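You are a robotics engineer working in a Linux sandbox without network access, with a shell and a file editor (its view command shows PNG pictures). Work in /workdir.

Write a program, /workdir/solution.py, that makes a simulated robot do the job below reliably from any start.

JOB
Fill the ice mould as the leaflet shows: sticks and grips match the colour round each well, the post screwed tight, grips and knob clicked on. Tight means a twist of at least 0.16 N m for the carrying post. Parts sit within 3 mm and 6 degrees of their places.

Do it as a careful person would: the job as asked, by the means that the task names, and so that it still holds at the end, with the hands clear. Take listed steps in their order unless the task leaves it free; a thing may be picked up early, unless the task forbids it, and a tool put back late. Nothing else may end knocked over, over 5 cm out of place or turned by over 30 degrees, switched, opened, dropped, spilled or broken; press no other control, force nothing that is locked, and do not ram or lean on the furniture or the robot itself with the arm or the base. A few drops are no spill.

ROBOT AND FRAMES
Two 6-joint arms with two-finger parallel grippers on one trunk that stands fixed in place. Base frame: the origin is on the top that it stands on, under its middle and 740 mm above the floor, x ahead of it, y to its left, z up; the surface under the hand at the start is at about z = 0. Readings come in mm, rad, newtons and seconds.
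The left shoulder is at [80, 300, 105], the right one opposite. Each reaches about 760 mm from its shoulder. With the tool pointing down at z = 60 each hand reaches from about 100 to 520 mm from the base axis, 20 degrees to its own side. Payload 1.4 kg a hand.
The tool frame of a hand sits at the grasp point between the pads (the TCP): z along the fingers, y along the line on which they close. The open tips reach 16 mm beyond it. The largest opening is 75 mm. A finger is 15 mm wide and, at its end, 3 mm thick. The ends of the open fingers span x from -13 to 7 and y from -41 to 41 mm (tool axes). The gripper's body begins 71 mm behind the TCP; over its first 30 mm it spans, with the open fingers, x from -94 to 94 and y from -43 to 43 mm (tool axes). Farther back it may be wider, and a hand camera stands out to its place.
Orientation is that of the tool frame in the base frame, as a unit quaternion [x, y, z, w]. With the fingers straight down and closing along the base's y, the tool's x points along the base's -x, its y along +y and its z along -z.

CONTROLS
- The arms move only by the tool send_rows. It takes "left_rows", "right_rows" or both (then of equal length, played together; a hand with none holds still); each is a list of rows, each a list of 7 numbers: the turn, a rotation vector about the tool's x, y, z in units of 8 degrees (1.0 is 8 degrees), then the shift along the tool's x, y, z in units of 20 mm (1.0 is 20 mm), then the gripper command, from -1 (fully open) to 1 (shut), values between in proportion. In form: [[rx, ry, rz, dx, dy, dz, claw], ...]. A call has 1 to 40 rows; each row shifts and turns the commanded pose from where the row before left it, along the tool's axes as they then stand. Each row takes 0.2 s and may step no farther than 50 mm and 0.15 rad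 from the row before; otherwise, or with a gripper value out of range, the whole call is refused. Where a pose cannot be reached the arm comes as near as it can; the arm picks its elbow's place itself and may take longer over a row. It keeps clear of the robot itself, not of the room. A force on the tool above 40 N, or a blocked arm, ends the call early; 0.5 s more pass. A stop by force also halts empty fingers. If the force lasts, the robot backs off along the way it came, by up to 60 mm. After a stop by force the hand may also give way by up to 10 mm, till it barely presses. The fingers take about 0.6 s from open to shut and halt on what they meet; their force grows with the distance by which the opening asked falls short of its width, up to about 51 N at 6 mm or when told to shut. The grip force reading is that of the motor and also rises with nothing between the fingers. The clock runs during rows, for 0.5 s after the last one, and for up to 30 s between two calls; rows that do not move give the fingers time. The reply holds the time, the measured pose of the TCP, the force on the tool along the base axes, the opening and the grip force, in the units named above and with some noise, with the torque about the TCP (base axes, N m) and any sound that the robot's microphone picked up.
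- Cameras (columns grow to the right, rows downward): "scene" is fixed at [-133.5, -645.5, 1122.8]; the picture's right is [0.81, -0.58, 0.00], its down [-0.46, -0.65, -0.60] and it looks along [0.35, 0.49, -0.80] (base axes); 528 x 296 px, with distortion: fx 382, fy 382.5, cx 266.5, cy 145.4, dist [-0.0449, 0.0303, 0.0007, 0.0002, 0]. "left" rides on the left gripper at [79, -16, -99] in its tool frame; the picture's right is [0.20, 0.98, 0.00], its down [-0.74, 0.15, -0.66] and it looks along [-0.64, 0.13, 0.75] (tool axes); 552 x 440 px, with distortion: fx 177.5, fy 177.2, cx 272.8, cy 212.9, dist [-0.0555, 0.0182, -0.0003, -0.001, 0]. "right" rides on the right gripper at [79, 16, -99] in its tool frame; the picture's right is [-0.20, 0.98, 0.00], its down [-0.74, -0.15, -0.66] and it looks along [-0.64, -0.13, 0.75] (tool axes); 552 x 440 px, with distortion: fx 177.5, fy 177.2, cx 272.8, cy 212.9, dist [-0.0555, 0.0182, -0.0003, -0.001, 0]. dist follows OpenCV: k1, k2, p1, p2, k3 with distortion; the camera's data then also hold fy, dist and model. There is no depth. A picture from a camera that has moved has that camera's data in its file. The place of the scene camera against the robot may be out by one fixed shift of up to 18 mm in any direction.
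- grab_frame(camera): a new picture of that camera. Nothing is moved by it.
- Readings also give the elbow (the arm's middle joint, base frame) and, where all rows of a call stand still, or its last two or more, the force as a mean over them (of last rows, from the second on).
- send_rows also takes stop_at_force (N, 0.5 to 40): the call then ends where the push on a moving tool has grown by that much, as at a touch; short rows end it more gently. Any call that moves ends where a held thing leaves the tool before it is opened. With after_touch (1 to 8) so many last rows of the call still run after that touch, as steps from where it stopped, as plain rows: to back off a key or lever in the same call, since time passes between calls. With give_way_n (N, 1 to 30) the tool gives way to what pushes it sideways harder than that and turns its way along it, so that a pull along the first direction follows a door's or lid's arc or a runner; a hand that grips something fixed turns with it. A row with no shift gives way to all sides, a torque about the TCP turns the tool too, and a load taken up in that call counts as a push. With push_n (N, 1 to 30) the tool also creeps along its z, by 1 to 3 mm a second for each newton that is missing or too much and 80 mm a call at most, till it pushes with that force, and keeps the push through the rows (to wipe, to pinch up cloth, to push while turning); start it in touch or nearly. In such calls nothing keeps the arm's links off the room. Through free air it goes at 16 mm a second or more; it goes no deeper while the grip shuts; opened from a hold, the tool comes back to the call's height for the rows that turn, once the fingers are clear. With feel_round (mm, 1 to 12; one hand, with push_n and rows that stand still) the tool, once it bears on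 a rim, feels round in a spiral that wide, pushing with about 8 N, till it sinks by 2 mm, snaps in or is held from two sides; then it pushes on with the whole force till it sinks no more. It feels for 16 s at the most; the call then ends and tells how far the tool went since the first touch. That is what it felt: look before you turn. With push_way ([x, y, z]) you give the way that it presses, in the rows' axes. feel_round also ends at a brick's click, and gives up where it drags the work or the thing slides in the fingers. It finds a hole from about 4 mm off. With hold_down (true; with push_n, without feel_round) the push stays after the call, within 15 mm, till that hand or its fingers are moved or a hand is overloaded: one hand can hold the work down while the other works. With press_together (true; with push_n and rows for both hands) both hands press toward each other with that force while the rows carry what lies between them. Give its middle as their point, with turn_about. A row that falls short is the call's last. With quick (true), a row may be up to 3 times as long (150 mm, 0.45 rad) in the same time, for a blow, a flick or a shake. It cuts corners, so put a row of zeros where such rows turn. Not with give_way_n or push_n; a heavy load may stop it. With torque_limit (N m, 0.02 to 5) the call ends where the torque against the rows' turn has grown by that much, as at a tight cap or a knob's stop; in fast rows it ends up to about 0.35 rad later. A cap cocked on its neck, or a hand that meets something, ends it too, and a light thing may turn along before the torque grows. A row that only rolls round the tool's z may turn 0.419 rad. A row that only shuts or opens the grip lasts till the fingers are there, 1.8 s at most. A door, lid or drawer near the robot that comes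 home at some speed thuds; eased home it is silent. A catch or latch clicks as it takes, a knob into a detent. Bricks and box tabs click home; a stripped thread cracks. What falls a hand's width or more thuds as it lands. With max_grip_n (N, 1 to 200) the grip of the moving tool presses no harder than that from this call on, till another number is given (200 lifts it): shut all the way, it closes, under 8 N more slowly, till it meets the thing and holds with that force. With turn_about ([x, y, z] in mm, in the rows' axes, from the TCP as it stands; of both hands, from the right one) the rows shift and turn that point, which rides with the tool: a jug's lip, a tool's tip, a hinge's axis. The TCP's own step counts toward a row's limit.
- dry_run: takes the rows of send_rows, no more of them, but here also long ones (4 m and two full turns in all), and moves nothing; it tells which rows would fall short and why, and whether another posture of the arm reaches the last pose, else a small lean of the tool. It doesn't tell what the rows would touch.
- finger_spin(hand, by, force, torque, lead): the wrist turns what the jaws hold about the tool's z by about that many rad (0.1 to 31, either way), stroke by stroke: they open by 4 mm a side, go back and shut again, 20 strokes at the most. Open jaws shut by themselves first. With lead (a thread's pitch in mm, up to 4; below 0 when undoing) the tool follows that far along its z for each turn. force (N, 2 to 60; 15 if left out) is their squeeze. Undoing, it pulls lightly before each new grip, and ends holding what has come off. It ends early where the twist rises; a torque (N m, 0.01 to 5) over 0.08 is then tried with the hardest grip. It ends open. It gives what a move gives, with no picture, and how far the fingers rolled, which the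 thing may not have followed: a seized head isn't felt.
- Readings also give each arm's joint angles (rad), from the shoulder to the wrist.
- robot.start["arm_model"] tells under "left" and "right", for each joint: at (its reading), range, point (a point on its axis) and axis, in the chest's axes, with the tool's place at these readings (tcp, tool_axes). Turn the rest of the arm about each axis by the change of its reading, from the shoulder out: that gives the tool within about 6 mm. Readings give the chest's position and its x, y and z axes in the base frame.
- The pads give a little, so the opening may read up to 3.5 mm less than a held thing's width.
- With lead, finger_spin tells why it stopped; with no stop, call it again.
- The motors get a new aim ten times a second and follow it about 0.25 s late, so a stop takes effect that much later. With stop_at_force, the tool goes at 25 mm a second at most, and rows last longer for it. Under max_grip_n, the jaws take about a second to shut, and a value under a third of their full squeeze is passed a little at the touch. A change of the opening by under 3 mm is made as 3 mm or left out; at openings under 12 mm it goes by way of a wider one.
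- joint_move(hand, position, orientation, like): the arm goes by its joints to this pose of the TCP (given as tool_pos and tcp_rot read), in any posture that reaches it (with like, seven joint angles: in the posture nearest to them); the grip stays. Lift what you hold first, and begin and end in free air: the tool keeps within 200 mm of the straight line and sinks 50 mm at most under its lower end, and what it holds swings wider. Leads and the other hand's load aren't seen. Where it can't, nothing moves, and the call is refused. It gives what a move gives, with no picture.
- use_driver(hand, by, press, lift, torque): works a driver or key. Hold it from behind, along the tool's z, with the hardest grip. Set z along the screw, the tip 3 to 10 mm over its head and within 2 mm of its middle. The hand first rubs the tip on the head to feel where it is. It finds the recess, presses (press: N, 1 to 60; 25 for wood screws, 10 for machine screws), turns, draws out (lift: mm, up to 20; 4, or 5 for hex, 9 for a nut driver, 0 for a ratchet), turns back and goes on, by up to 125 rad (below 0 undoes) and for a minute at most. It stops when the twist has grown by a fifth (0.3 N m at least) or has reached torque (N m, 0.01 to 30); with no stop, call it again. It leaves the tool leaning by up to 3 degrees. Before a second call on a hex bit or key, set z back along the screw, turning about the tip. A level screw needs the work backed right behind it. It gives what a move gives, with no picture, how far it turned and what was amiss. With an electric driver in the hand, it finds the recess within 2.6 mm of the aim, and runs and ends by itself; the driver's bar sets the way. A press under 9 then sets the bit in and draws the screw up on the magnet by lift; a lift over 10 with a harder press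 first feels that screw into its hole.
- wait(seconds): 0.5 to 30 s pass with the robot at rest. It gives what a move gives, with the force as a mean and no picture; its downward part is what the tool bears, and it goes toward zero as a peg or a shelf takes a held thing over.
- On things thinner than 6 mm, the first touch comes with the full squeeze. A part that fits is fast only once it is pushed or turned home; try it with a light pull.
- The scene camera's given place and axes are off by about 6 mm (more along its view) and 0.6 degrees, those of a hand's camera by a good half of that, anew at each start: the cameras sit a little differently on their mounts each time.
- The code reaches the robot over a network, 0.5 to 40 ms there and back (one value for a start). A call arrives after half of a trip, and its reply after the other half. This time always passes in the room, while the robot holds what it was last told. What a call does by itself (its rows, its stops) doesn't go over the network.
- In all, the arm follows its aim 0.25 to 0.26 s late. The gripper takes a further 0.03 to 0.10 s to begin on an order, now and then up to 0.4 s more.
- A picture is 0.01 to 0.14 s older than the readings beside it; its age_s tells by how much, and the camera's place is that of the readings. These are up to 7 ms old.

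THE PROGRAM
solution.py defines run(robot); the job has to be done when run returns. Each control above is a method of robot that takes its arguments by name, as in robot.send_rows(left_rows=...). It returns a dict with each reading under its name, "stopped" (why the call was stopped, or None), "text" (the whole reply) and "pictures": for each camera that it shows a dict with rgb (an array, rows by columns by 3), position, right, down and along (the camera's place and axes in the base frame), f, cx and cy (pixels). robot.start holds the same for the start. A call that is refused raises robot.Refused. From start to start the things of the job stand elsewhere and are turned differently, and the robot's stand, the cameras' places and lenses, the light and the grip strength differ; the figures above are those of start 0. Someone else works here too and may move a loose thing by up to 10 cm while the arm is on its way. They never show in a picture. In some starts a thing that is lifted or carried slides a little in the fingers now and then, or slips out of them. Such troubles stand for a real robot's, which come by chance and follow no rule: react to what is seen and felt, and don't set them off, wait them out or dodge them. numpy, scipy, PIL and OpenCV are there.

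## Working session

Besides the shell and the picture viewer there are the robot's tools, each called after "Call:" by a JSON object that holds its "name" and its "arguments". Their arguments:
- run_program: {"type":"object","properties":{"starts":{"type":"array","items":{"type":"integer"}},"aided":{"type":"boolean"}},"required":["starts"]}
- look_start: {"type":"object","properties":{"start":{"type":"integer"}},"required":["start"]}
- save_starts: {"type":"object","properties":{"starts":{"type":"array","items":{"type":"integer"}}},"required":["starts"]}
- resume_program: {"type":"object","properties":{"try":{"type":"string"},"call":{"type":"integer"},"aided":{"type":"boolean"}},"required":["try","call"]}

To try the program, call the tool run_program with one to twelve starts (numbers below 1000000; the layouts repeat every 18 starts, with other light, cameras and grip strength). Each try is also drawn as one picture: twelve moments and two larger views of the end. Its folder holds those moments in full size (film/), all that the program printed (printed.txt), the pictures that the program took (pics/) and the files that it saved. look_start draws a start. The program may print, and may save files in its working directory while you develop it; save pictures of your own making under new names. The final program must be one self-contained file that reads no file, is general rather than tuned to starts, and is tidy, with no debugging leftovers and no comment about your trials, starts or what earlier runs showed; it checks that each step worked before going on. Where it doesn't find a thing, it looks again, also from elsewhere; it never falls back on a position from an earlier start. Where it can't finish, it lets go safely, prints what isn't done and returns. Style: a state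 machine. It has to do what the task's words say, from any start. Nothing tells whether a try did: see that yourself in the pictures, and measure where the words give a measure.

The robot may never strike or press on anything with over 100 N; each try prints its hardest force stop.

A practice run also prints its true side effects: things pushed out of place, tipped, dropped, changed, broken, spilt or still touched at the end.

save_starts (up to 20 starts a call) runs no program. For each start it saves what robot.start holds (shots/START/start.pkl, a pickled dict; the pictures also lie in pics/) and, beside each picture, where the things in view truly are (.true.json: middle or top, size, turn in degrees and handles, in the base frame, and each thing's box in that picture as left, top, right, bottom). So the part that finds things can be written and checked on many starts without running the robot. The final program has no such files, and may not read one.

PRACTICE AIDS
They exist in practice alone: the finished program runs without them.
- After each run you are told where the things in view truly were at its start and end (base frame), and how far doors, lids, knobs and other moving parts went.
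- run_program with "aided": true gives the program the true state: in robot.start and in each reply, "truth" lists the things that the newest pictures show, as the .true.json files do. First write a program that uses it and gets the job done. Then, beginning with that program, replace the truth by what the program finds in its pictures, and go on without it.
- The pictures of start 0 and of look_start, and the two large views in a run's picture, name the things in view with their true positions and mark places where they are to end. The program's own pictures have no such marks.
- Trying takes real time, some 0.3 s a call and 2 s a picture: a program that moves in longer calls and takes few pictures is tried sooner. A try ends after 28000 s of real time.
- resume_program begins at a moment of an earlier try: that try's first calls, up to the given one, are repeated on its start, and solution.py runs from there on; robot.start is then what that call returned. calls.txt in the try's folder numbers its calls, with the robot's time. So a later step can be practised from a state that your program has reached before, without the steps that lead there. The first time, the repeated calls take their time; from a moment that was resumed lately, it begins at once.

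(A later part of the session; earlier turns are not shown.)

```bash
cd /workdir && cat src/t_task.py
```

```text
# ---------------------------------------------------------------- the job

SIGHTINGS = 8             # pictures of the block that calibrate an arm
CLUTCH_GRIP = 12          # N: slips on the post before its thread can come to harm
TIGHT_TWIST = 0.25        # N m beyond the joints' friction; 0.16 are asked for
CLICK_FORCES = (20, 27, 33, 39)
NUDGES = [np.zeros(3), np.zeros(3), *(1.5 * level(np.arange(5) * 2.5))]
MOST_TROUBLES = 25


class State(Enum):
    START = auto()
    CHOOSE = auto()
    CALIBRATE = auto()
    LINK = auto()
    LOCATE = auto()
    SURVEY = auto()
    PICK = auto()
    CARRY = auto()
    ALIGN = auto()
    LOWER = auto()
    CLICK = auto()
    RELEASE = auto()
    CHECK = auto()
    SET_DOWN = auto()
    SCREW = auto()
    RECOVER = auto()
    FINISH = auto()


class Job:
    """The state machine: each state is a method that gives the next state."""

    def __init__(self, robot):
        self.robot, self.table, self.random = robot, Table(), np.random.default_rng(0)
        self.arms = {side: Arm(robot, side) for side in SIDE}
        self.arm, self.blocks, self.linked, self.tight = self.arms["left"], {}, False, False
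        self.move, self.heading, self.frame, self.attempts = NO_MOVE, 0.0, None, 0
        self.block_lost, self.lost_at, self.searches = False, None, 0
        self.troubles, self.unclicked = 0, []

    def run(self, state=State.START):
        while state:
            try:
                state = getattr(self, state.name.lower())()
            except (Trouble, self.robot.Refused) as trouble:
                print("%s: %s" % (state.name, trouble))
                self.troubles += 1
                state = State.RECOVER if self.troubles < MOST_TROUBLES else State.FINISH

    # ---- helpers

    def travel(self, goal):
        """Moves the working arm round all obstacles to a pose or to joint positions."""
        arm = self.arm
        goal = arm.line(goal, goal)[-1] if isinstance(goal, Pose) else goal
        arm.follow(arm.paced(route(arm, goal, self.table.obstacles(arm))))

    def use(self, side):
        """Parks the working arm if the other one is to work."""
        if side != self.arm.side:
            self.travel(PARKED[self.arm.side])
            self.arm = self.arms[side]
        return self.arm

    def look_round(self, focus, spread, earlier):
        self.travel(viewpoint(self.arm, focus, spread, earlier, self.table.obstacles(self.arm), self.random))
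        return self.arm.look()

    def sight_load(self, view):
        arm = self.arm
        if not arm.holds():
            raise Trouble("the %s has left the fingers" % arm.load)
        load = fit_load(view, arm.pose(), arm.load)
        if load is None:
            raise Trouble("the %s can't be made out in the hand" % arm.load)
        arm.load = load

    def sight(self):
        """Finds the held part and the block in a new picture."""
        arm, table = self.arm, self.table
        view, solids = arm.look(), table.solids()
        if arm.load:
            self.sight_load(view)
            solids.append(arm.load.moved(arm.pose()))
        self.frame = fit_rings(view, table.block, solids, 3.0, 0.008)
        if self.frame is None:
            self.block_lost = True
            raise Trouble("the block isn't where it was")
        table.block = Block.at(self.frame)
        return view

    def aim(self, height):
        """The tool pose that holds the load at this height over its site."""
        foot = self.frame(in_block(self.move.site, height) + NUDGES[self.attempts % len(NUDGES)])
        return upright(self.arm.load, foot, self.heading)

    def load_offset(self):
        """Where the load's foot is against its site, at the height of the block's top."""
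        return self.frame.inverse()(self.arm.pose()(self.arm.load.foot)) - in_block(self.move.site, 0)

    def try_again(self, why):
        self.attempts += 1
        self.arm.rise(HANDLING[self.arm.load.kind].entry + 14 - self.load_offset()[2])
        if self.attempts % len(NUDGES) == 0:
            raise Trouble("the %s %s" % (self.arm.load, why))
        return State.ALIGN

    def swing(self, load, foot, heading, free=True):
        """Turns the hand about the upright through a point, to a heading."""
        headings = np.linspace(self.heading, heading, int(abs(heading - self.heading) / 0.13) + 2)[1:]
        path = [self.arm.joints(upright(load, foot, heading)) for heading in headings]
        if min(map(joint_room, path)) < 0:
            raise Trouble("the %s arm can't turn so far" % self.arm.side)
        self.arm.follow(path, free)
        self.heading = heading

    # ---- states

    def start(self):
        for side, arm in self.arms.items():
            arm.move(Pose(arm.pose().p + 40 * UP, attitude(0.0, 0.25)), Pose([340, 310 * SIDE[side], 200], attitude(0.0, 0.43)),
                     *([PARKED[side]] if arm is not self.arm else []), free=False)
            arm.resync()
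        return State.CHOOSE

    def choose(self):
        table = self.table
        if self.block_lost:
            return State.LOCATE
        if self.arm.load:
            return State.CARRY
        for side in SIDE:
            if side not in self.blocks:
                self.use(side)
                return State.CALIBRATE
            if len(self.blocks) == 2 and not self.linked:
                return State.LINK
            if any(TRAY_SIDE[kind] == side for kind, _ in table.missing()) and (self.linked or self.searches < 2):
                return State.SURVEY
        if POST in table.filled and not self.tight:
            return State.SCREW
        if not table.next_sites():
            return State.FINISH
        self.move, self.attempts = next_move(table, self.arms, (0.38, 0.24, 0.52)[self.troubles % 3]), 0
        self.use(self.move.side)
        return State.PICK

    def calibrate(self):
        """Looks at the block from many poses, which shows how the arm and its camera truly stand."""
        arm, table, s = self.arm, self.table, SIDE[self.arm.side]
        self.travel(Pose([290, 150 * s - 50, 190], attitude(-0.8 * s, 0.35)))
        views, sightings, tour = [arm.first_view], [], []
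        for _ in range(3 * SIGHTINGS):
            view = arm.look()
            views.append(view)
            frame = fit_rings(view, table.block, [], 10, 0.04, (10, 7, 4, 2.5, 2)) if sightings else None
            if frame is None:
                frame, sightings, tour = table.find_block(view), [], []
            if frame is None:
                self.travel(viewpoint(arm, np.array([330, -30, 0]), 150, views[1:], table.obstacles(arm), self.random))
                continue
            table.votes += ring_colours(view, frame, [])
            sightings.append((view, frame.inverse() @ view.pose))
            fingers = fit_fingers(views, arm.given_mount)
            table.block, misfit = arm.calibrate(sightings, fingers)
            while misfit > 1.5 and len(sightings) > 2:   # the block has been moved since the first of them
                del sightings[0]
                table.block, misfit = arm.calibrate(sightings, fingers)
            if len(sightings) == SIGHTINGS:
                self.blocks[arm.side] = table.block
                return State.CHOOSE
            tour = tour or calibration_poses(arm, table.block, [view.q for view, _ in sightings], SIGHTINGS - len(sightings),
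                                             table.obstacles(arm), self.random)
            self.travel(tour.pop(0))
        raise Trouble("the block can't be found")

    def link(self):
        """Shifts the right arm's frame onto the left one's, so that both see the block in one place."""
        left, right = self.blocks["left"], self.blocks["right"]
        if norm(left.centre - right.centre) > 30:
            self.use("left")
            self.locate()
            left = self.table.block
        self.arms["right"].base = left.frame() @ right.frame().inverse() @ self.arms["right"].base
        self.table.block, self.linked = left, True
        return State.CHOOSE

    def locate(self):
        """Finds the block after it has been moved."""
        table, views = self.table, []
        for count in range(5):
            views.append(self.look_round(table.block.centre, 70 + 20 * count, views))
            frame = table.find_block(views[-1])
            if frame is not None:
                table.block, self.block_lost = Block.at(frame), False
                return State.CHOOSE
        raise Trouble("the block can't be found")

    def survey(self):
        """Looks for the missing parts: where one was lost, else on their tray's side and then on the other side."""
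        table, views = self.table, []
        side = min(TRAY_SIDE[kind] for kind, _ in table.missing())
        kinds = [kind for kind in TRAY_SIDE if TRAY_SIDE[kind] == side]
        if self.lost_at is not None:
            side, focus, spread = self.arm.side, self.lost_at * [1, 1, 0], 80
        else:
            side = OTHER[side] if self.linked and self.searches % 3 == 2 else side
            focus, spread = table.block.centre + [-10, 260 * SIDE[side], 0], 120
        self.lost_at, self.searches = None, self.searches + 1
        self.use(side)
        for count in range(5):
            views.append(self.look_round(focus, spread * 1.2 ** count, views))
            table.drop_gone(views[-1], table.loose)
            if count:
                table.search(views, kinds)
                if not any(kind in kinds for kind, _ in table.missing()):
                    self.searches = 0
                    return State.CHOOSE
        raise Trouble("not found: " + ", ".join(str(Part(*which, np.zeros(3))) for which in table.missing()))

    def pick(self):
        arm, table, part, grasp = self.arm, self.table, self.move.part, self.move.grasp
        arm.opening = HANDLING[part.kind].opening
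        self.travel(grasp.shifted(HOVER * UP))
        view = arm.look()
        fit = table.refit(view, part)
        gone = table.drop_gone(view, [other for other in table.loose if 0 < norm(other.foot - part.foot) < 150])
        if fit.agreed < 0.45:
            table.loose.remove(part)
            gone.append(part)
        if gone:
            self.lost_at = gone[-1].foot
            raise Trouble("the %s isn't where it was" % gone[-1])
        for _ in range(3):
            grasp, part.foot = grasp.shifted(fit.part.foot - part.foot), fit.part.foot
            arm.move(grasp.shifted(18 * UP), grasp)
            fit = table.refit(arm.look(), part, 2.0, (5, 3, 2))
            if norm((arm.pose()(PAD) - grasp(PAD) - (fit.part.foot - part.foot)) * [0.8, 0.8, 1]) < 3.2:
                break
        table.take(part)
        arm.jaws(0)
        arm.load = fit.part.moved(arm.pose().inverse())
        arm.load.foot[1] -= (arm.load.foot + HANDLING[part.kind].grasp * arm.load.axis)[1]   # the jaws centre it
        if not arm.holds():
            raise Trouble("the fingers missed the %s" % part)
        arm.rise(HOVER)
        self.sight_load(arm.look())
        return State.CARRY

    def carry(self):
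        arm, table, site = self.arm, self.table, self.move.site
        _, self.heading = placing_stance(table, arm, arm.load, site, self.move.spot)
        if site is None or self.heading is None:
            return State.SET_DOWN
        self.travel(upright(arm.load, table.block.frame()(in_block(site, HANDLING[site.kind].entry + 20)), self.heading))
        return State.ALIGN

    def align(self):
        """Brings the load's foot just over its site, by eye."""
        arm = self.arm
        for count in range(6):
            before = arm.load
            self.sight()
            if norm(arm.load.foot - before.foot) > 4:   # it has slid, so the hand may need another heading
                return State.CARRY
            goal = self.aim(HANDLING[arm.load.kind].entry + 6)
            if count and norm((arm.pose()(arm.load.foot) - goal(arm.load.foot))[:2]) < 1.1 + 0.2 * count:
                return State.LOWER
            arm.arrive(goal, arm.load.foot)
        raise Trouble("the %s can't be brought over its place" % arm.load)

    def lower(self):
        arm, kind = self.arm, self.arm.load.kind
        handling = HANDLING[kind]
        if kind == "stick":   # a long way down: first only a little, lest it be pressed hard on the rim
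            arm.move(self.aim(handling.inside - 6), speed=10, finish=6, free=False)
            if self.load_offset()[2] > handling.inside:
                return self.try_again("doesn't go in")
        arm.move(self.aim(handling.release), speed=10, finish=5, free=False)
        if kind == "post":   # a turn lets it slide down the stud
            foot = self.frame(in_block(POST, -2))
            turned = max(self.heading + np.array([-0.9, 0.9, -0.5, 0.5]), key=lambda heading: min(
                0.1, joint_room(arm.joints(upright(arm.load, foot + 45 * UP, heading))),
                joint_room(arm.joints(upright(arm.load, foot, heading)))))
            self.swing(arm.load, foot, turned, free=False)
        if kind not in ("tube", "stick"):
            self.sight()
        offset = self.load_offset()
        if offset[2] > handling.inside or norm(offset[:2]) > 8:
            return self.try_again("doesn't go on")
        return State.CLICK if kind in ("grip", "knob") else State.RELEASE

    def click(self):
        """Pushes the load home, harder and harder till it is heard to snap."""
        arm, q, pushed = self.arm, self.arm.at(), 0
        arm.sounds = ""
        for force in CLICK_FORCES:
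            arm.press(q, np.linspace(pushed, force, int((force - pushed) / 6) + 2)[1:])
            pushed, clicked = force, "snap" in arm.sounds or "click" in arm.sounds
            if clicked or norm(arm.force) > 31:
                break
        arm.press(q, [pushed / 2, 0])
        if not clicked and self.attempts < 4:
            return self.try_again("doesn't click")
        if not clicked:
            self.unclicked.append(self.move.site)
        return State.RELEASE

    def release(self):
        arm = self.arm
        arm.load = None
        self.table.filled.append(self.move.site)
        arm.jaws(HANDLING[self.move.site.kind].opening)
        arm.rise(HOVER + 5)
        return State.CHECK

    def check(self):
        """Makes sure that the part has stayed in its place."""
        table, site = self.table, self.move.site
        view, part = self.sight(), table.seated(site)
        part = part.moved(self.frame)
        others = [other for other in table.solids() if norm((other.foot - part.foot)[:2]) > 5]
        fit = Fit(view, part, standing(1.5, 3.0), others, HIDDEN.get(site.kind, -1))
        if fit.shown > 0.3 and fit.agreed < 0.2:
            table.filled.remove(site)
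            self.lost_at = fit.part.foot
            raise Trouble("the %s isn't in its place" % part)
        return State.CHOOSE

    def set_down(self):
        """Stands the load on a free spot of a tray, to be taken again."""
        arm, table, load = self.arm, self.table, self.arm.load
        spots = [self.move.spot] if self.move.site is None else [*table.free_spots(), self.move.part.foot]
        (_, heading), spot = max(((placing_stance(table, arm, load, None, spot), spot) for spot in spots),
                                 key=lambda choice: choice[0][0])
        if heading is None:
            raise Trouble("there is no place to put the %s down" % load)
        pose = upright(load, spot, heading)
        self.travel(pose.shifted(30 * UP))
        self.sight_load(arm.look())
        pose = upright(arm.load, spot, heading)
        arm.move(pose.shifted(14 * UP), pose.shifted(-4 * UP), speed=12, free=False)
        table.loose.append(Part(load.kind, load.colour, [*arm.pose()(arm.load.foot)[:2], spot[2]]))
        arm.load = None
        arm.jaws(HANDLING[load.kind].opening)
        arm.rise(HOVER + 5)
        return State.CHOOSE

    def screw(self):
        """Runs the post down stroke by stroke with a grip that slips when it is home, then tightens it."""
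        table, opening = self.table, HANDLING["post"].opening
        post = Part("post", None, table.block.centre + 2 * UP)
        sweeps = {side: widest_sweep(arm, post, table.obstacles(arm, site=POST)) for side, arm in self.arms.items()}
        side = max(sweeps, key=lambda side: sweeps[side][0] * (1.15 if side == self.arm.side else 1))
        sweep, load, headings = sweeps[side]
        if not sweep:
            raise Trouble("no arm can turn the post")
        arm, middle = self.use(side), np.mean(headings)
        arm.opening, self.heading = opening, middle
        self.travel(upright(load, post.foot + (HOVER + 5) * UP, middle))
        self.sight()
        foot = self.frame(2 * UP)
        arm.move(upright(load, foot + 30 * UP, middle), upright(load, foot, middle))
        self.swing(load, foot, middle - 0.2)
        friction, turned = arm.torque[2], 0.0
        while not self.tight:
            if turned > 50:
                raise Trouble("the post doesn't get tight")
            self.swing(load, foot, headings[0])
            arm.jaws(0, CLUTCH_GRIP)
            if abs(arm.gap - post.gripped_width()) > 6:
                raise Trouble("the fingers missed the post")
            self.swing(load, foot - 4 * UP, headings[-1], free=False)
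            turned, home = turned + sweep, arm.torque[2] - friction > 0.1
            arm.jaws(opening)
            if home or turned > 32:
                self.tight = self.tighten(load, foot, middle)
        self.swing(load, foot, middle)
        arm.rise(HOVER + 5)
        return State.CHOOSE

    def tighten(self, load, foot, middle):
        """Turns the post on in small steps with the full grip; tells whether the twist has come up."""
        arm = self.arm
        self.swing(load, foot, middle + 0.35)
        self.swing(load, foot, middle + 0.2)
        friction, twist = arm.torque[2], 0.0
        arm.jaws(0)
        while twist < TIGHT_TWIST and self.heading > middle - 0.25:
            self.swing(load, foot - 5 * UP, self.heading - 0.03, free=False)
            twist = arm.torque[2] - friction
        arm.jaws(HANDLING["post"].opening)
        return twist >= TIGHT_TWIST

    def recover(self):
        """Gets the hand free and up after any trouble."""
        arm = self.arm
        if arm.load and not arm.holds():
            self.lost_at, arm.load = arm.pose().p, None
        if not arm.load and arm.opening == 0 and arm.gap > 5:
            arm.jaws(min(arm.gap + 16, FULL_GAP))
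        astray = arm.astray
        if astray:
            arm.command = forward(arm.side, arm.q)
        arm.rise(45)
        if astray:
            arm.resync()
        if not arm.load and arm.opening == 0:
            arm.jaws(40)
        return State.CHOOSE

    def finish(self):
        """Lets go of everything, takes the hands away, and tells what isn't done."""
        for step in (self.let_go, lambda: self.travel(PARKED[self.arm.side])):
            try:
                step()
            except (Trouble, self.robot.Refused) as trouble:
                print("FINISH: %s" % trouble)
        undone = ["the %s isn't on" % self.table.seated(site) for site in SITES if site not in self.table.filled]
        undone += ["the %s wasn't heard to click" % self.table.seated(site) for site in self.unclicked]
        undone += [] if self.tight else ["the post isn't tight"]
        print("Not done: " + "; ".join(undone) if undone else "The mould is filled.")

    def let_go(self):
        if self.arm.astray or self.arm.opening == 0:
            self.recover()
        if self.arm.load:
            self.set_down()


def run(robot):
    Job(robot).run()
```

```bash
cd /workdir && cat src/a_geom.py src/b_vision.py
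```

```text
"""Fills the ice mould in the leaflet's order: post, tubes, sticks, grips, knob."""
import re
from collections import Counter, namedtuple
from enum import Enum, auto
from functools import lru_cache

import cv2
import numpy as np
from scipy.optimize import least_squares
from scipy.sparse.csgraph import dijkstra
from scipy.spatial.transform import Rotation

# ---------------------------------------------------------------- geometry (mm, rad)

UP = np.array([0.0, 0.0, 1.0])
FINGERS_DOWN = np.diag([-1.0, 1.0, -1.0])
SIDE = {"left": 1, "right": -1}
OTHER = {"left": "right", "right": "left"}

UPPER_ARM, FOREARM, FOREARM_RISE, WRIST_DROP = 264.0, np.hypot(245, 60), np.arctan2(60, 245), 74.0
WRIST_TO_TCP = np.array([44.0, 0.0, 166.3])
JOINT_MIN = np.array([-2.583, -1.536, 0.33, -1.536, 0.035, -2.059])
JOINT_MAX = np.array([3.019, 2.059, 3.054, 1.536, 3.107, 2.059])


def rot_x(a):
    c, s = np.cos(a), np.sin(a)
    return np.array([[1, 0, 0], [0, c, -s], [0, s, c]])


def rot_y(a):
    c, s = np.cos(a), np.sin(a)
    return np.array([[c, 0, s], [0, 1, 0], [-s, 0, c]])


def rot_z(a):
    c, s = np.cos(a), np.sin(a)
    return np.array([[c, -s, 0], [s, c, 0], [0, 0, 1]])


def rot(vector):
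    return cv2.Rodrigues(np.asarray(vector, float))[0]


def rotvec(matrix):
    return Rotation.from_matrix(matrix).as_rotvec()


def norm(v):
    return np.linalg.norm(v, axis=-1)


def unit(v):
    return v / (norm(v)[..., None] + 1e-12)


def wrap(angle, period=2 * np.pi):
    return (angle + period / 2) % period - period / 2


def level(angle):
    """Horizontal unit vector(s) with this heading."""
    return np.stack([np.cos(angle), np.sin(angle), np.zeros_like(angle)], -1)


def attitude(heading, lean):
    """Tool orientation: jaws level, fingers leaning from straight down toward the heading."""
    return rot_z(heading) @ rot_y(-lean) @ FINGERS_DOWN


class Pose:
    def __init__(self, p, R):
        self.p, self.R = np.array(p, float), R

    def __matmul__(self, other):
        return Pose(self.p + self.R @ other.p, self.R @ other.R)

    def __call__(self, points):
        return np.asarray(points, float) @ self.R.T + self.p

    def inverse(self):
        return Pose(-self.R.T @ self.p, self.R.T)

    def shifted(self, by):
        return Pose(self.p + by, self.R)

    def turned(self, vector, about):
        R = rot(vector)
        return Pose(about + R @ (self.p - about), R @ self.R)

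    def toward(self, other, share):
        return Pose(self.p + share * (other.p - self.p), rot(share * rotvec(other.R @ self.R.T)) @ self.R)


def chain(side, q):
    """The tool's pose, and a point on and the direction of each joint's axis."""
    s = SIDE[side]
    base = np.array([60.0, 300.0 * s, 105.0])
    R0 = rot_z(-s * q[0])
    shoulder = base + 20 * R0[:, 0]
    R = R0 @ rot_y(q[1])
    elbow = shoulder + UPPER_ARM * R[:, 2]
    R = R @ rot_y(q[2] - np.pi / 2)
    pitch = elbow + R @ [245.0, 0.0, 60.0]
    R3 = R @ rot_y(q[3] - np.pi / 2)
    wrist = pitch - WRIST_DROP * R3[:, 2]
    R4 = R3 @ rot_x(s * (q[4] - np.pi / 2))
    R = R4 @ rot_z(s * q[5]) @ FINGERS_DOWN
    points = np.array([base, shoulder, elbow, pitch, wrist, wrist])
    axes = np.array([-s * UP, R0[:, 1], R0[:, 1], R0[:, 1], s * R3[:, 0], s * R4[:, 2]])
    return Pose(wrist + R @ WRIST_TO_TCP, R), points, axes


def forward(side, q):
    return chain(side, q)[0]


def jacobian(side, q, point):
    _, points, axes = chain(side, q)
    return np.vstack([np.cross(axes, point - points).T, axes.T])


def inverse(side, pose):
    """Joint angles (elbow up) for a tool pose, or None beyond the arm's length."""
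    s = SIDE[side]
    wrist = pose.p - pose.R @ WRIST_TO_TCP - [60.0, 300.0 * s, 105.0]
    swing = np.arctan2(wrist[1], wrist[0])
    M = rot_z(-swing) @ pose.R @ FINGERS_DOWN
    pitch = np.arctan2(M[0, 2], M[2, 2])
    x = np.hypot(wrist[0], wrist[1]) - 20 + WRIST_DROP * np.sin(pitch)
    z = wrist[2] + WRIST_DROP * np.cos(pitch)
    span = np.hypot(x, z)
    if not 30 < span < UPPER_ARM + FOREARM:
        return None
    upper = np.arctan2(z, x) + np.arccos((UPPER_ARM ** 2 + span ** 2 - FOREARM ** 2) / (2 * UPPER_ARM * span))
    fore = FOREARM_RISE - np.arctan2(z - UPPER_ARM * np.sin(upper), x - UPPER_ARM * np.cos(upper))
    return np.array([-s * swing, np.pi / 2 - upper, fore + upper, pitch - fore + np.pi / 2,
                     np.pi / 2 - s * np.arcsin(M[1, 2]), s * np.arctan2(M[1, 0], M[1, 1])])


def joint_room(q):
    return -1.0 if q is None else min((q - JOINT_MIN).min(), (JOINT_MAX - q).min())


class Trouble(Exception):
    """A step can't go on as planned."""


# ---------------------------------------------------------------- pictures

BLOCK_RADIUS, BLOCK_TOP, WELL_CIRCLE, RING_RADIUS, TRAY_TOP = 100.0, 30.0, 63.7, 25.1, 4.0


class View:
    """A picture, its lens, and the best known pose of its camera."""

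    def __init__(self, picture):
        rgb = picture["rgb"].astype(np.float32)
        cast = rgb[385:435, 235:285].mean((0, 1)) * [0.975, 1.0, 1.01]   # the gripper's grey body
        self.rgb = (rgb * cast.mean() / cast).astype(np.float32)
        self.focal = np.array([picture["f"], picture.get("fy", picture["f"])])
        self.centre = np.array([picture["cx"], picture["cy"]])
        self.dist = np.array(picture.get("dist", np.zeros(5)), float)
        u, _, v = np.linalg.svd(np.array([picture["right"], picture["down"], picture["along"]], float).T)
        self.pose = Pose(picture["position"], u @ v)
        self.free = np.ones(self.rgb.shape[:2], np.float32)
        self.free[:4] = self.free[-4:] = self.free[:, :4] = self.free[:, -4:] = 0

    def pixels(self, points, pose=None):
        pose = pose or self.pose
        local = (np.asarray(points, float) - pose.p) @ pose.R
        depth = np.maximum(local[..., 2], 1e-3)
        x, y = np.clip(local[..., 0] / depth, -9, 9), np.clip(local[..., 1] / depth, -9, 9)
        k1, k2, p1, p2, k3 = self.dist
        r2 = np.minimum(x * x + y * y, 5.0)
        gain = 1 + r2 * (k1 + r2 * (k2 + r2 * k3))
        return np.stack([x * gain + 2 * p1 * x * y + p2 * (r2 + 2 * x * x),
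                         y * gain + p1 * (r2 + 2 * y * y) + 2 * p2 * x * y], -1) * self.focal + self.centre

    def sample(self, image, pixels):
        flat = pixels.reshape(-1, 2).astype(np.float32)
        count = len(flat)
        flat = np.vstack([flat, np.zeros((1024 - count % 1024, 2), np.float32)]).reshape(-1, 1024, 2)
        values = cv2.remap(image, flat, None, cv2.INTER_LINEAR, borderMode=cv2.BORDER_REPLICATE)
        return values.reshape(-1, *image.shape[2:])[:count].reshape(pixels.shape[:-1] + image.shape[2:])

    def sees(self, pixels):
        return self.sample(self.free, pixels) > 0.99

    def shows(self, points, pixels, solids, margin):
        """Which points are neither behind the hand nor behind one of the solids."""
        shown = self.sees(pixels)
        for solid in solids:
            shown &= ~solid.blocks(self.pose.p, points, margin)
        return shown

    def across(self, points, tangents, outward, pose=None):
        """Pixels of points on a curve, and the curve's outward normals in the picture."""
        at = self.pixels(points, pose)
        along = self.pixels(points + 0.1 * tangents, pose) - at
        normals = unit(np.stack([along[..., 1], -along[..., 0]], -1))
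        sign = ((self.pixels(points + 0.1 * outward, pose) - at) * normals).sum(-1)
        return at, normals * np.where(sign < 0, -1.0, 1.0)[..., None]

    def profiles(self, image, at, normals, reach):
        """Offsets along the normals, and the image's step (inside less outside) at each of them."""
        offsets = np.arange(-reach - 1, reach + 1.01, 0.25)
        values = self.sample(image, at[:, None] + offsets[:, None] * normals[:, None])
        return offsets[4:-4], values[:, :-8] - values[:, 8:]

    def saturation(self):
        return 1 - (self.rgb.min(2) + 12) / (self.rgb.max(2) + 12)


def peaks(offsets, strength, preference=1.0):
    """Place (finer than a pixel) and height of the best peak in each row."""
    best = (strength * preference).argmax(1)
    rows = np.arange(len(best))
    for _ in range(4):
        near = np.clip(best[:, None] + [0, -1, 1], 0, len(offsets) - 1)
        best = near[rows, strength[rows[:, None], near].argmax(1)]
    height = strength[rows, best]
    window = np.pad(strength, ((0, 0), (5, 5)))[rows[:, None], best[:, None] + np.arange(11)]
    weight = np.maximum(window - 0.6 * height[:, None], 0)
    place = offsets[best] + 0.25 * (weight @ np.arange(-5, 6)) / (weight.sum(1) + 1e-9)
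    return place, np.where((best > 0) & (best < len(offsets) - 1), height, 0.0)


def robust_step(slopes, errors, weights, prior_root, prior_errors, scale):
    """One outlier-proof least-squares step with a Gaussian prior; also gives the information matrix."""
    step = np.zeros(slopes.shape[1])
    for _ in range(6):
        w = weights / (1 + ((errors - slopes @ step) / scale) ** 2) ** 2
        information = slopes.T @ (slopes * w[:, None]) + prior_root.T @ prior_root
        step = np.linalg.solve(information, slopes.T @ (w * errors) + prior_root.T @ prior_root @ prior_errors)
    return step, information


class Block:
    def __init__(self, x, y, turn):
        self.centre, self.turn = np.array([x, y, BLOCK_TOP]), turn

    @staticmethod
    def at(frame):
        return Block(*frame.p[:2], np.arctan2(frame.R[1, 0], frame.R[0, 0]))

    def well(self, k):
        return self.centre + WELL_CIRCLE * level(self.turn + np.asarray(k) * np.pi / 3)

    def frame(self):
        return Pose(self.centre, rot_z(self.turn))


def search_block(view, pose):
    """How well six coloured rings stand out at their best place in the picture, and that place."""
    cell, origin = 2.0, np.array([60.0, -380.0])
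    x, y = np.meshgrid(origin[0] + cell * np.arange(260), origin[1] + cell * np.arange(360), indexing="ij")
    at = view.pixels(np.stack([x, y, np.full_like(x, BLOCK_TOP)], -1), pose)
    seen = view.sees(at)
    coloured = np.clip((view.sample(view.saturation(), at) - 0.22) / 0.13, 0, 1)
    radius = cell * np.hypot(*np.mgrid[-18:19, -18:19])

    def share(image, inner, outer):
        kernel = ((radius > inner) & (radius < outer)).astype(np.float32)
        return cv2.filter2D(image.astype(np.float32), -1, kernel / kernel.sum())

    ring = share(coloured * seen, 18.5, 25) - share(np.where(seen, coloured, 1), 27, 34)
    ring = cv2.blur(cv2.dilate(np.maximum(ring, 0), np.ones((3, 3))), (3, 3))
    padded, best = np.pad(ring, 40), (-1.0, None)
    for turn in np.radians(np.arange(0, 60, 2.0)):
        shifts = np.round(Block(0, 0, turn).well(np.arange(6))[:, :2] / cell).astype(int) + 40
        score = sum(padded[i:i + 260, j:j + 360] for i, j in shifts) / 6
        if score.max() > best[0]:
            best = (score.max(), Block(*(origin + cell * np.array(np.unravel_index(score.argmax(), score.shape))), turn))
    return best


def fit_rings(view, block, solids=(), shift=6.0, tilt=0.02, reaches=(7, 4, 2.5, 2)):
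    """The block's frame as the picture shows it, from the rings' outer edges; None if they don't fit."""
    outward = np.tile(level(np.arange(60) * np.pi / 30), (6, 1))
    points = np.repeat(block.well(np.arange(6)), 60, 0) + RING_RADIUS * outward
    tangents = np.cross(UP, outward)
    chroma = view.rgb.max(2) - view.rgb.min(2)
    prior = np.diag([1 / shift, 1 / shift, 1 / shift, 1 / tilt, 1 / tilt, 1 / max(tilt, shift / 150), 1 / 0.15])
    total, pose = np.zeros(7), view.pose
    for reach in reaches:
        at, normals = view.across(points, tangents, outward, pose)
        open_ = view.shows(points, at, solids, 2.0)
        if open_.sum() < 30:
            return None
        at, normals, used = at[open_], normals[open_], points[open_]
        errors, height = peaks(*view.profiles(chroma, at, normals, reach))
        errors -= total[6]
        found = height > 10
        moves = [pose.shifted(0.01 * e) for e in np.eye(3)] + [pose.turned(1e-4 * e, block.centre) for e in np.eye(3)]
        slopes = np.stack([((view.pixels(used, moved) - at) * normals).sum(1) / size
                           for moved, size in zip(moves, [0.01] * 3 + [1e-4] * 3)] + [np.ones(len(at))], 1)
        step, _ = robust_step(slopes, errors, found / 0.3 ** 2, prior, -total, max(reach / 2.5, 0.7))
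        total += step
        pose = view.pose.turned(total[3:6], block.centre).shifted(total[:3])
    agree = found & (abs(errors - slopes @ step) < 0.6)
    if agree.sum() < 30 or agree.mean() < 0.55:
        return None
    return view.pose @ pose.inverse() @ block.frame()


def find_block(view, solids, turn):
    """The block's frame, wherever it is in the picture and though the camera's tilt is badly known; or None.

    Of the six like frames it is that nearest to the given turn; the solids stand in it."""
    across, given = np.cross(UP, unit(view.pose.R[:, 2] * [1, 1, 0])), view.pose
    poses = [given.turned(tilt * across, given.p).shifted(-160 * tilt * UP) for tilt in (0, 0.05, -0.05, 0.1, -0.1)]
    (_, block), view.pose = max(((search_block(view, pose), pose) for pose in poses), key=lambda found: found[0][0])
    block.turn = turn + wrap(block.turn - turn, np.pi / 3)
    frame = fit_rings(view, block, [part.moved(block.frame()) for part in solids], 15, 0.06, (10, 7, 4, 2.5, 2, 2))
    frame, view.pose = frame and given @ view.pose.inverse() @ frame, given
    return frame
```

```bash
cd /workdir && cat src/c_parts.py src/d_hand.py
```

```text
# ---------------------------------------------------------------- parts

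# Each shape is a stack of cylinders (radius, from, to), measured from its foot.
SHAPES = {
    "post": [(9.7, 0, 79), (13.6, 79, 100), (5.0, 100, 114)],
    "tube": [(14.3, 0, 2.5), (17.0, 2.5, 50)],
    "stick": [(8.8, 0, 2.5), (10.7, 2.5, 60), (9.3, 60, 61.5)],
    "grip": [(21.0, 0, 27), (8.7, 27, 49)],
    "knob": [(14.0, 0, 18), (21.0, 18, 31)],
}
TOP_EDGES = {"post": ("plain", 13.3, 100), "tube": ("ridge", 15.25, 50), "stick": ("plain", 9.3, 61.5)}
COLLAR = {"post": 18, "stick": 12}
WEIGHTS = {"post": 1.5}
COLOURS = ("purple", "orange", "green")

# grasp: height of the pads above the part's foot; opening: of the jaws, to go round it.
# Then heights of its foot above the block: where it meets what it goes on, where it has surely gone on,
# where the hand takes it to, and at home.
Handling = namedtuple("Handling", "grasp opening entry inside release seat")
HANDLING = {
    "post": Handling(88, 44, 14, 9.5, 0, 0),
    "tube": Handling(36, 48, 0, -8, -20, -19),
    "stick": Handling(53, 36, 31, 25, -9, -15),
    "grip": Handling(45, 32, 43, 25.5, 17, 20),
    "knob": Handling(22, 56, 114, 108.5, 98, 100),
}
HIDDEN = {"tube": 21, "stick": 48}   # so much of a seated part is out of sight
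HOVER = 40.0


class Part:
    def __init__(self, kind, colour, foot, axis=UP):
        self.kind, self.colour, self.foot, self.axis = kind, colour, np.array(foot, float), unit(np.array(axis, float))
        self.shape = SHAPES[kind]
        self.height, self.radius = self.shape[-1][2], max(step[0] for step in self.shape)

    def __str__(self):
        return " ".join(filter(None, [self.colour, self.kind]))

    def moved(self, pose):
        return Part(self.kind, self.colour, pose(self.foot), pose.R @ self.axis)

    def gripped_width(self):
        return 2 * next(radius for radius, _, high in self.shape if high >= HANDLING[self.kind].grasp)

    def surface(self):
        return np.vstack([self.circle(radius, height, 0, 8)[0] for radius, low, high in self.shape
                          for height in np.linspace(low, high, int((high - low) / 20) + 2)])

    def cylinders(self):
        """Upright cylinders (x, y, radius, top) that contain the part."""
        return [[*self.foot[:2], radius, self.foot[2] + high] for radius, _, high in self.shape[self.kind in ("tube", "stick"):]]

    def blocks(self, eye, points, margin, beyond=1.0):
        """Whether the line of sight to each point (or so many times as far) passes through the part."""
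        start, rays = eye - self.foot, points - eye
        z, dz = start @ self.axis, rays @ self.axis
        dz = np.where(abs(dz) < 1e-6, 1e-6, dz)
        start, rays = start - z * self.axis, rays - dz[:, None] * self.axis
        a, b = (rays * rays).sum(1) + 1e-9, rays @ start
        hit = np.zeros(len(points), bool)
        for radius, low, high in self.shape:
            root = b * b - a * (start @ start - (radius + margin) ** 2)
            half = np.sqrt(np.maximum(root, 0))
            t0, t1 = (low - margin - z) / dz, (high + margin - z) / dz
            enter = np.maximum(np.maximum((-b - half) / a, np.minimum(t0, t1)), 0)
            leave = np.minimum(np.minimum((half - b) / a, np.maximum(t0, t1)), beyond)
            hit |= (root > 0) & (enter < leave)
        return hit

    def outline(self, eye, spacing=2.0):
        """Points on the part's silhouette, the directions along it, and those out of it."""
        toward = eye - self.foot
        toward = toward - (toward @ self.axis) * self.axis
        pieces = []
        for radius, low, high in self.shape:
            pieces += [self.circle(radius, low, -1, spacing), self.circle(radius, high, 1, spacing)]
            if norm(toward) > 1.05 * radius:
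                heights = np.arange(low + spacing, high - spacing / 2, spacing)[:, None]
                for graze in np.arccos(radius / norm(toward)) * np.array([1, -1]):
                    radial = rot(graze * self.axis) @ unit(toward)
                    pieces.append(np.broadcast_arrays(self.foot + heights * self.axis + radius * radial, self.axis, radial))
        edge = np.concatenate(pieces, 1)
        return edge[:, ~self.blocks(eye, edge[0] + 0.05 * edge[2], 0.0, beyond=9.0)]

    def circle(self, radius, height, facing, spacing):
        u = unit(np.cross(self.axis, [0.8, 0.5, 0.3]))
        angles = np.arange(0, 2 * np.pi, spacing / radius)[:, None]
        radial = np.cos(angles) * u + np.sin(angles) * np.cross(self.axis, u)
        return np.array([self.foot + height * self.axis + radius * radial, np.cross(self.axis, radial), radial + facing * self.axis])

    def edges(self, eye, sunk):
        """The edges to be looked for, each with the way in which it shows; the lowest so many mm are out of sight."""
        outline = self.outline(eye)
        heights = (outline[0] - self.foot) @ self.axis
        if self.kind not in TOP_EDGES:
            return [("colour", outline[:, heights > sunk])]
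        style, radius, height = TOP_EDGES[self.kind]
        top = self.circle(radius, height, 0, 1.5)
        return [("plain" if self.kind == "post" else "colour", outline[:, (heights > sunk) & (abs(heights - height) > 0.1)]),
                (style, top[:, ~self.blocks(eye, top[0] + 0.1 * self.axis, 0.0)])]


# The colour of each part: direction in RGB, range of brightness, and the angle at which a colour is no longer like it.
NEUTRAL = (0.577, 0.577, 0.577)
LOOKS = {
    ("stick", "green"): ((0.56, 0.76, 0.33), 50, 170, 0.22), ("grip", "green"): ((0.44, 0.80, 0.41), 110, 300, 0.22),
    ("stick", "orange"): ((0.89, 0.44, 0.13), 140, 290, 0.25), ("grip", "orange"): ((0.85, 0.48, 0.20), 180, 350, 0.18),
    ("stick", "purple"): ((0.81, 0.35, 0.46), 55, 180, 0.25), ("grip", "purple"): ((0.64, 0.38, 0.67), 110, 340, 0.22),
    ("tube", None): (NEUTRAL, 250, 400, 0.13), ("knob", None): (NEUTRAL, 230, 450, 0.09), ("post", None): (NEUTRAL, 130, 450, 0.11),
}


def likeness(rgb, kind, colour):
    """From 0 to 1, how much each pixel has the part's hue."""
    direction, low, _, limit = LOOKS[kind, colour]
    brightness = norm(rgb) + 1e-3
    angle = np.arccos(np.minimum(rgb @ unit(np.array(direction)) / brightness, 1))
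    return (np.clip(1 - angle / limit, 0, 0.8) / 0.8 * (brightness > 0.6 * low)).astype(np.float32)


def edge_strength(view, part, style, at, normals, reach):
    """How much each place along the normals looks like the part's edge; 1 is just enough."""
    offsets, change = view.profiles(view.rgb, at, normals, reach)
    if style == "plain":
        return offsets, norm(change) / 10
    if style == "ridge":
        blue = cv2.GaussianBlur(np.ascontiguousarray(view.rgb[..., 2]), (0, 0), 0.7)
        inner, middle, outer = (view.sample(blue, at[:, None] + (offsets[:, None] + d) * normals[:, None]) for d in (-3, 0, 3))
        return offsets, np.sqrt(np.maximum(middle - inner, 0) * np.maximum(middle - outer, 0)) / 4
    direction, low, high, _ = LOOKS[part.kind, part.colour]
    direction = unit(np.array(direction, np.float32))
    unlike = norm(view.rgb - np.clip(view.rgb @ direction, low, high)[..., None] * direction)
    toward = np.maximum(-view.profiles(unlike, at, normals, reach)[1], 0)
    return offsets, toward / 4 if part.kind == "tube" else np.sqrt(toward * norm(change)) / 12


class Fit:
    """A part moved onto its edges in a picture.

    The columns of spread are the likely moves: shifts of the part's middle and turns about it.
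    shown is the share of its edges that is in view, agreed the share of those that fits."""

    def __init__(self, view, part, spread, others=(), sunk=-1.0, reaches=(5, 3, 2)):
        self.part, self.shown, self.agreed, self.covariance = part, 0.0, 0.0, spread @ spread.T
        middle, total = part.foot + part.axis * part.height / 2, np.zeros(spread.shape[1] + 1)

        def motion(x):
            move = spread @ x[:-1]
            return Pose(np.zeros(3), np.eye(3)).turned(move[3:], middle).shifted(move[:3])

        for reach in reaches:
            now, rows, count = motion(total), [], 0
            for style, (points, tangents, outward) in part.moved(now).edges(view.pose.p, sunk):
                at, normals = view.across(points, tangents, outward)
                shown = view.shows(points, at, others, 2.0)
                count += len(shown)
                if not shown.any():
                    continue
                points, at, normals = now.inverse()(points[shown]), at[shown], normals[shown]
                offsets, strength = edge_strength(view, part, style, at, normals, reach)
                errors, height = peaks(offsets, strength, np.exp(-(offsets / reach) ** 2 / 2))
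                slopes = [((view.pixels(motion(total + 1e-3 * e)(points)) - at) * normals).sum(1) / 1e-3
                          for e in np.eye(len(total))[:-1]]
                swell = 0.0 if style == "ridge" else 0.25
                rows += list(np.column_stack([errors - swell * total[-1], height > 1, *slopes, np.full(len(at), swell)]))
            if len(rows) < 15:
                return
            rows = np.array(rows)
            errors, found, slopes = rows[:, 0], rows[:, 1], rows[:, 2:]
            step, information = robust_step(slopes, errors, found / 0.8 ** 2, np.eye(len(total)), -total, max(reach / 2, 1.0))
            total += step
        self.part, self.shown = part.moved(motion(total)), len(rows) / count
        self.agreed = np.mean(found * (abs(errors - slopes @ step) < 0.9))
        self.covariance = spread @ np.linalg.inv(information)[:-1, :-1] @ spread.T


def standing(aside, up):
    return np.diag([aside, aside, up, 0, 0, 0])[:, :3]


def fit_load(view, tool, load):
    """The held part (tool frame) as the picture shows it, also after it has slid in the fingers; or None."""
    def fit(shift, pitch, reaches):
        spread = np.kron(np.eye(2), tool.R) * [shift, 0.4, shift, 0.007, pitch, 0.007]
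        return Fit(view, load.moved(tool), spread, reaches=reaches)

    best = fit(1.5, 0.008, (5, 3, 2))
    if best.agreed < 0.7:
        slid = fit(6.0, 0.12, (16, 12, 8, 5, 3, 2))
        best = slid if slid.agreed > best.agreed + 0.1 else best
    return best.part.moved(tool.inverse()) if best.agreed > 0.3 else None


def ring_colours(view, frame, solids):
    """For each well, how much of its ring in the picture has each of the colours."""
    hues = np.array([LOOKS["grip", colour][0] for colour in COLOURS])
    hues, votes = unit(hues - hues.mean(1, keepdims=True)), np.zeros((6, 3))
    for k in range(6):
        points = frame(WELL_CIRCLE * level(k * np.pi / 3) + 21.5 * level(np.arange(24) * np.pi / 12))
        at = view.pixels(points)
        rgb = view.sample(view.rgb, at)[view.shows(points, at, solids, 2.0)]
        votes[k] = (unit(rgb - rgb.mean(1, keepdims=True)) @ hues.T > 0.8).sum(0) / len(points)
    return votes


def standout(view, kind, colour, feet):
    """How well a part standing on each of the feet would stand out in the picture, and how far that counts."""
    radius, low, high = {"post": (13.6, 100, 100), "stick": (10.7, 14, 56), "knob": (21, 27, 31)}.get(kind, max(SHAPES[kind]))
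    u = unit((view.pose.p - feet) * [1, 1, 0])[:, None]
    v = np.cross(UP, u)
    heights = np.linspace(low, high, 4)

    def mean(image, places):
        a, b, z = np.array(places).T[:, :, None]
        at = view.pixels(feet[:, None] + a * u + b * v + z * UP)
        seen = view.sees(at)
        return (view.sample(image, at) * seen).sum(1) / (seen.sum(1) + 1e-6), seen.mean(1)

    r, out, like = 0.65 * radius, radius + 5, likeness(view.rgb, kind, colour)
    inside, seen = mean(like, [(0, b, z) for b in (-r, r) for z in heights] + [(r, 0, low), (-r, 0, high), (0, 0, high)])
    around = [(0, b, z) for b in (-out, out) for z in heights] + [(-out, 0, high), (-0.7 * out, 0.7 * out, high), (-0.7 * out, -0.7 * out, high)]
    outside, _ = mean(like, around + [(out, 0, -2)] * 2)
    score = inside - outside
    if kind == "post":
        shade = np.log(view.rgb.mean(2) + 10)
        shaft, beside = ([(0, b, z) for b in (-w, w) for z in (20, 35, 50, 65)] for w in (6, 16))
        score = 0.6 * score + np.clip(mean(shade, beside)[0] - mean(shade, shaft)[0], -0.3, 0.3)
    return score, (seen > 0.3) * seen ** 2


def steep(view, feet):
    """Whether the camera looks down on these places steeply enough to tell things apart."""
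    toward = view.pose.p - feet
    return (toward[..., 2] > 0.62 * norm(toward)) & view.sees(view.pixels(feet + 25 * UP))


def search_parts(views, kind, colour, count, known, block):
    """Up to so many parts of one kind that stand on the table, apart from the known ones."""
    x, y = np.meshgrid(np.arange(70, 600, 3.0), np.arange(-640, 560, 3.0), indexing="ij")
    feet = np.stack([x, y, np.full_like(x, TRAY_TOP)], -1).reshape(-1, 3)
    feet = feet[norm((feet - block.centre)[:, :2]) > BLOCK_RADIUS + 5]
    total, weight = np.zeros(len(feet)), np.zeros(len(feet))
    for view in views:
        near = np.flatnonzero(steep(view, feet))
        score, counts = standout(view, kind, colour, feet[near])
        total[near] += score * counts
        weight[near] += counts
    score, found = total / (weight + 0.6), []
    for part in known:
        score[norm((feet - part.foot)[:, :2]) < part.radius + 8] = 0
    for _ in range(count + 14):
        best = score.argmax()
        if len(found) == count or score[best] < 0.12:
            break
        fits = [Fit(view, Part(kind, colour, feet[best]), standing(4, 1.5), [*known, *found], COLLAR.get(kind, -1), (7, 5, 3, 2))
                for view in views if steep(view, feet[best])]
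        weights = np.array([fit.shown ** 3 / norm(fit.covariance.diagonal()) ** 0.25 for fit in fits]) + 1e-9
        agreed = weights @ [fit.agreed for fit in fits] / weights.sum() if fits else 0.0
        good = agreed > (0.55 if colour else 0.66) and max(fit.shown for fit in fits) > 0.6
        score[norm(feet - feet[best]) < (32 if good else 14)] = 0
        if good:
            weights *= [fit.agreed ** 4 for fit in fits]
            found.append(Part(kind, colour, weights @ [fit.part.foot for fit in fits] / weights.sum()))
    return found


# ---------------------------------------------------------------- the hand's own shape (tool frame)

FULL_GAP = 75.0
PAD = np.array([-1.0, 0.0, 10.0])


def finger_corners(gap, sign):
    """Corners of a finger and of the slide that carries it."""
    finger = [[7, 0, 16], [7, 2.5, 16], [-6, 0, 16], [7, 0, -58], [7, 24, -50], [-72, 0, -58], [-72, 4, -58], [-50, 0, -35]]
    slide = [[x, y, z] for x in (8, -80) for y in (-40, 26) for z in (-57, -72)]
    return [(np.array(corners, float) + [0, gap / 2, 0]) * [1, sign, 1] for corners in (finger, slide)]


def hand_mask(view, mount):
    """Zero where the hand covers the picture."""
    free = np.ones(view.rgb.shape[:2], np.uint8)
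    body = np.array([[x, y, z] for x in (10, -90) for y in (-46, 46) for z in (-70, -170)], float)
    for corners in [*finger_corners(view.gap, 1), *finger_corners(view.gap, -1), body]:
        cv2.fillConvexPoly(free, cv2.convexHull(np.round(view.pixels(corners, mount)).astype(np.int32)), 0)
    return cv2.erode(free, np.ones((5, 5)), borderValue=0).astype(np.float32)


def fit_fingers(views, mount):
    """The camera's place on the hand (shift, turn) from the fingers' outlines, and its information matrix."""
    lines = [((6.8, 18.8, -40), (6.8, 7.8, -13.8), 1, 14), ((6.8, 6.5, -9.1), (6.8, 2.8, 11.5), 1, 10),
             ((-49.5, 1.9, -35), (-13.6, -0.5, 4.4), -1, 18), ((6, 1.4, 16), (6, 1.6, 16), 0, 1)]
    points, tangents, outward = [], [], []
    for sign in (1, -1):
        for start, end, side, count in lines:
            line = (np.linspace(start, end, count) + [0, FULL_GAP / 2, 0]) * [1, sign, 1]
            points += list(line)
            tangents += [unit(np.subtract(end, start) * [1, sign, 1])] * count
            outward += [[0, side * sign, side == 0]] * count
    points, tangents, outward = np.array(points), np.array(tangents), np.array(outward, float)
    grey = np.mean([view.rgb.mean(2) for view in views], 0)
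    view, total, prior = views[0], np.zeros(6), np.diag(1 / np.array([4, 4, 4, 0.004, 0.004, 0.004]))
    for reach in (12, 9, 6, 4, 3, 2):
        at, normals = view.across(points, tangents, outward, remount(mount, total))
        offsets, steps = view.profiles(grey, at, normals, reach)
        errors, height = peaks(offsets, -steps)
        slopes = np.stack([((view.pixels(points, remount(mount, total + 1e-4 * e)) - at) * normals).sum(1) / 1e-4
                           for e in np.eye(6)], 1)
        step, information = robust_step(slopes, errors, (height > 15) / 0.6 ** 2, prior, -total, reach / 3)
        total += step
    return total, information


def remount(mount, error):
    return Pose(mount.p + error[:3], rot(error[3:]) @ mount.R)


@lru_cache
def hand_points(side, gap):
    """Points all over the hand's surface, camera included."""
    points = []
    for sign in (1, -1):
        for z in np.linspace(16, -58, 11):
            thick, back = np.interp(z, [-58, -50, -12, 16], [24, 23, 7, 2.5]), max(-6 - 0.88 * (16 - z), -75)
            points += [[7 + u * (back - 7), sign * (gap / 2 + thick * (1 - u) + 2.5 * u), z]
                       for u in np.linspace(0, 1, int((7 - back) / 10) + 2)]
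            points += [[x, sign * gap / 2, z] for x in (7, back)]
        points += [[x, sign * y, -58] for x in np.linspace(-80, 7, 8) for y in (0, gap / 4, gap / 2, gap / 2 + 24)]
    points += [[x, y, z] for x in np.linspace(-90, 10, 9) for y in np.linspace(-43, 43, 7) for z in (-71, -86, -101)
               if z == -71 or x in (-90, 10) or abs(y) == 43]
    points += [[-44 + 33 * np.cos(a), 33 * np.sin(a), z] for z in range(-115, -200, -20) for a in np.arange(12) * np.pi / 6]
    points += [[x, -SIDE[side] * 0.19 * x + y, -112] for x in np.linspace(15, 80, 6) for y in (-9, 9)]
    around = unit(np.array([d for d in np.ndindex(3, 3, 3) if d != (1, 1, 1)]) - 1.0)
    return np.vstack([points, [93, -SIDE[side] * 18, -110] + 19 * around])
```

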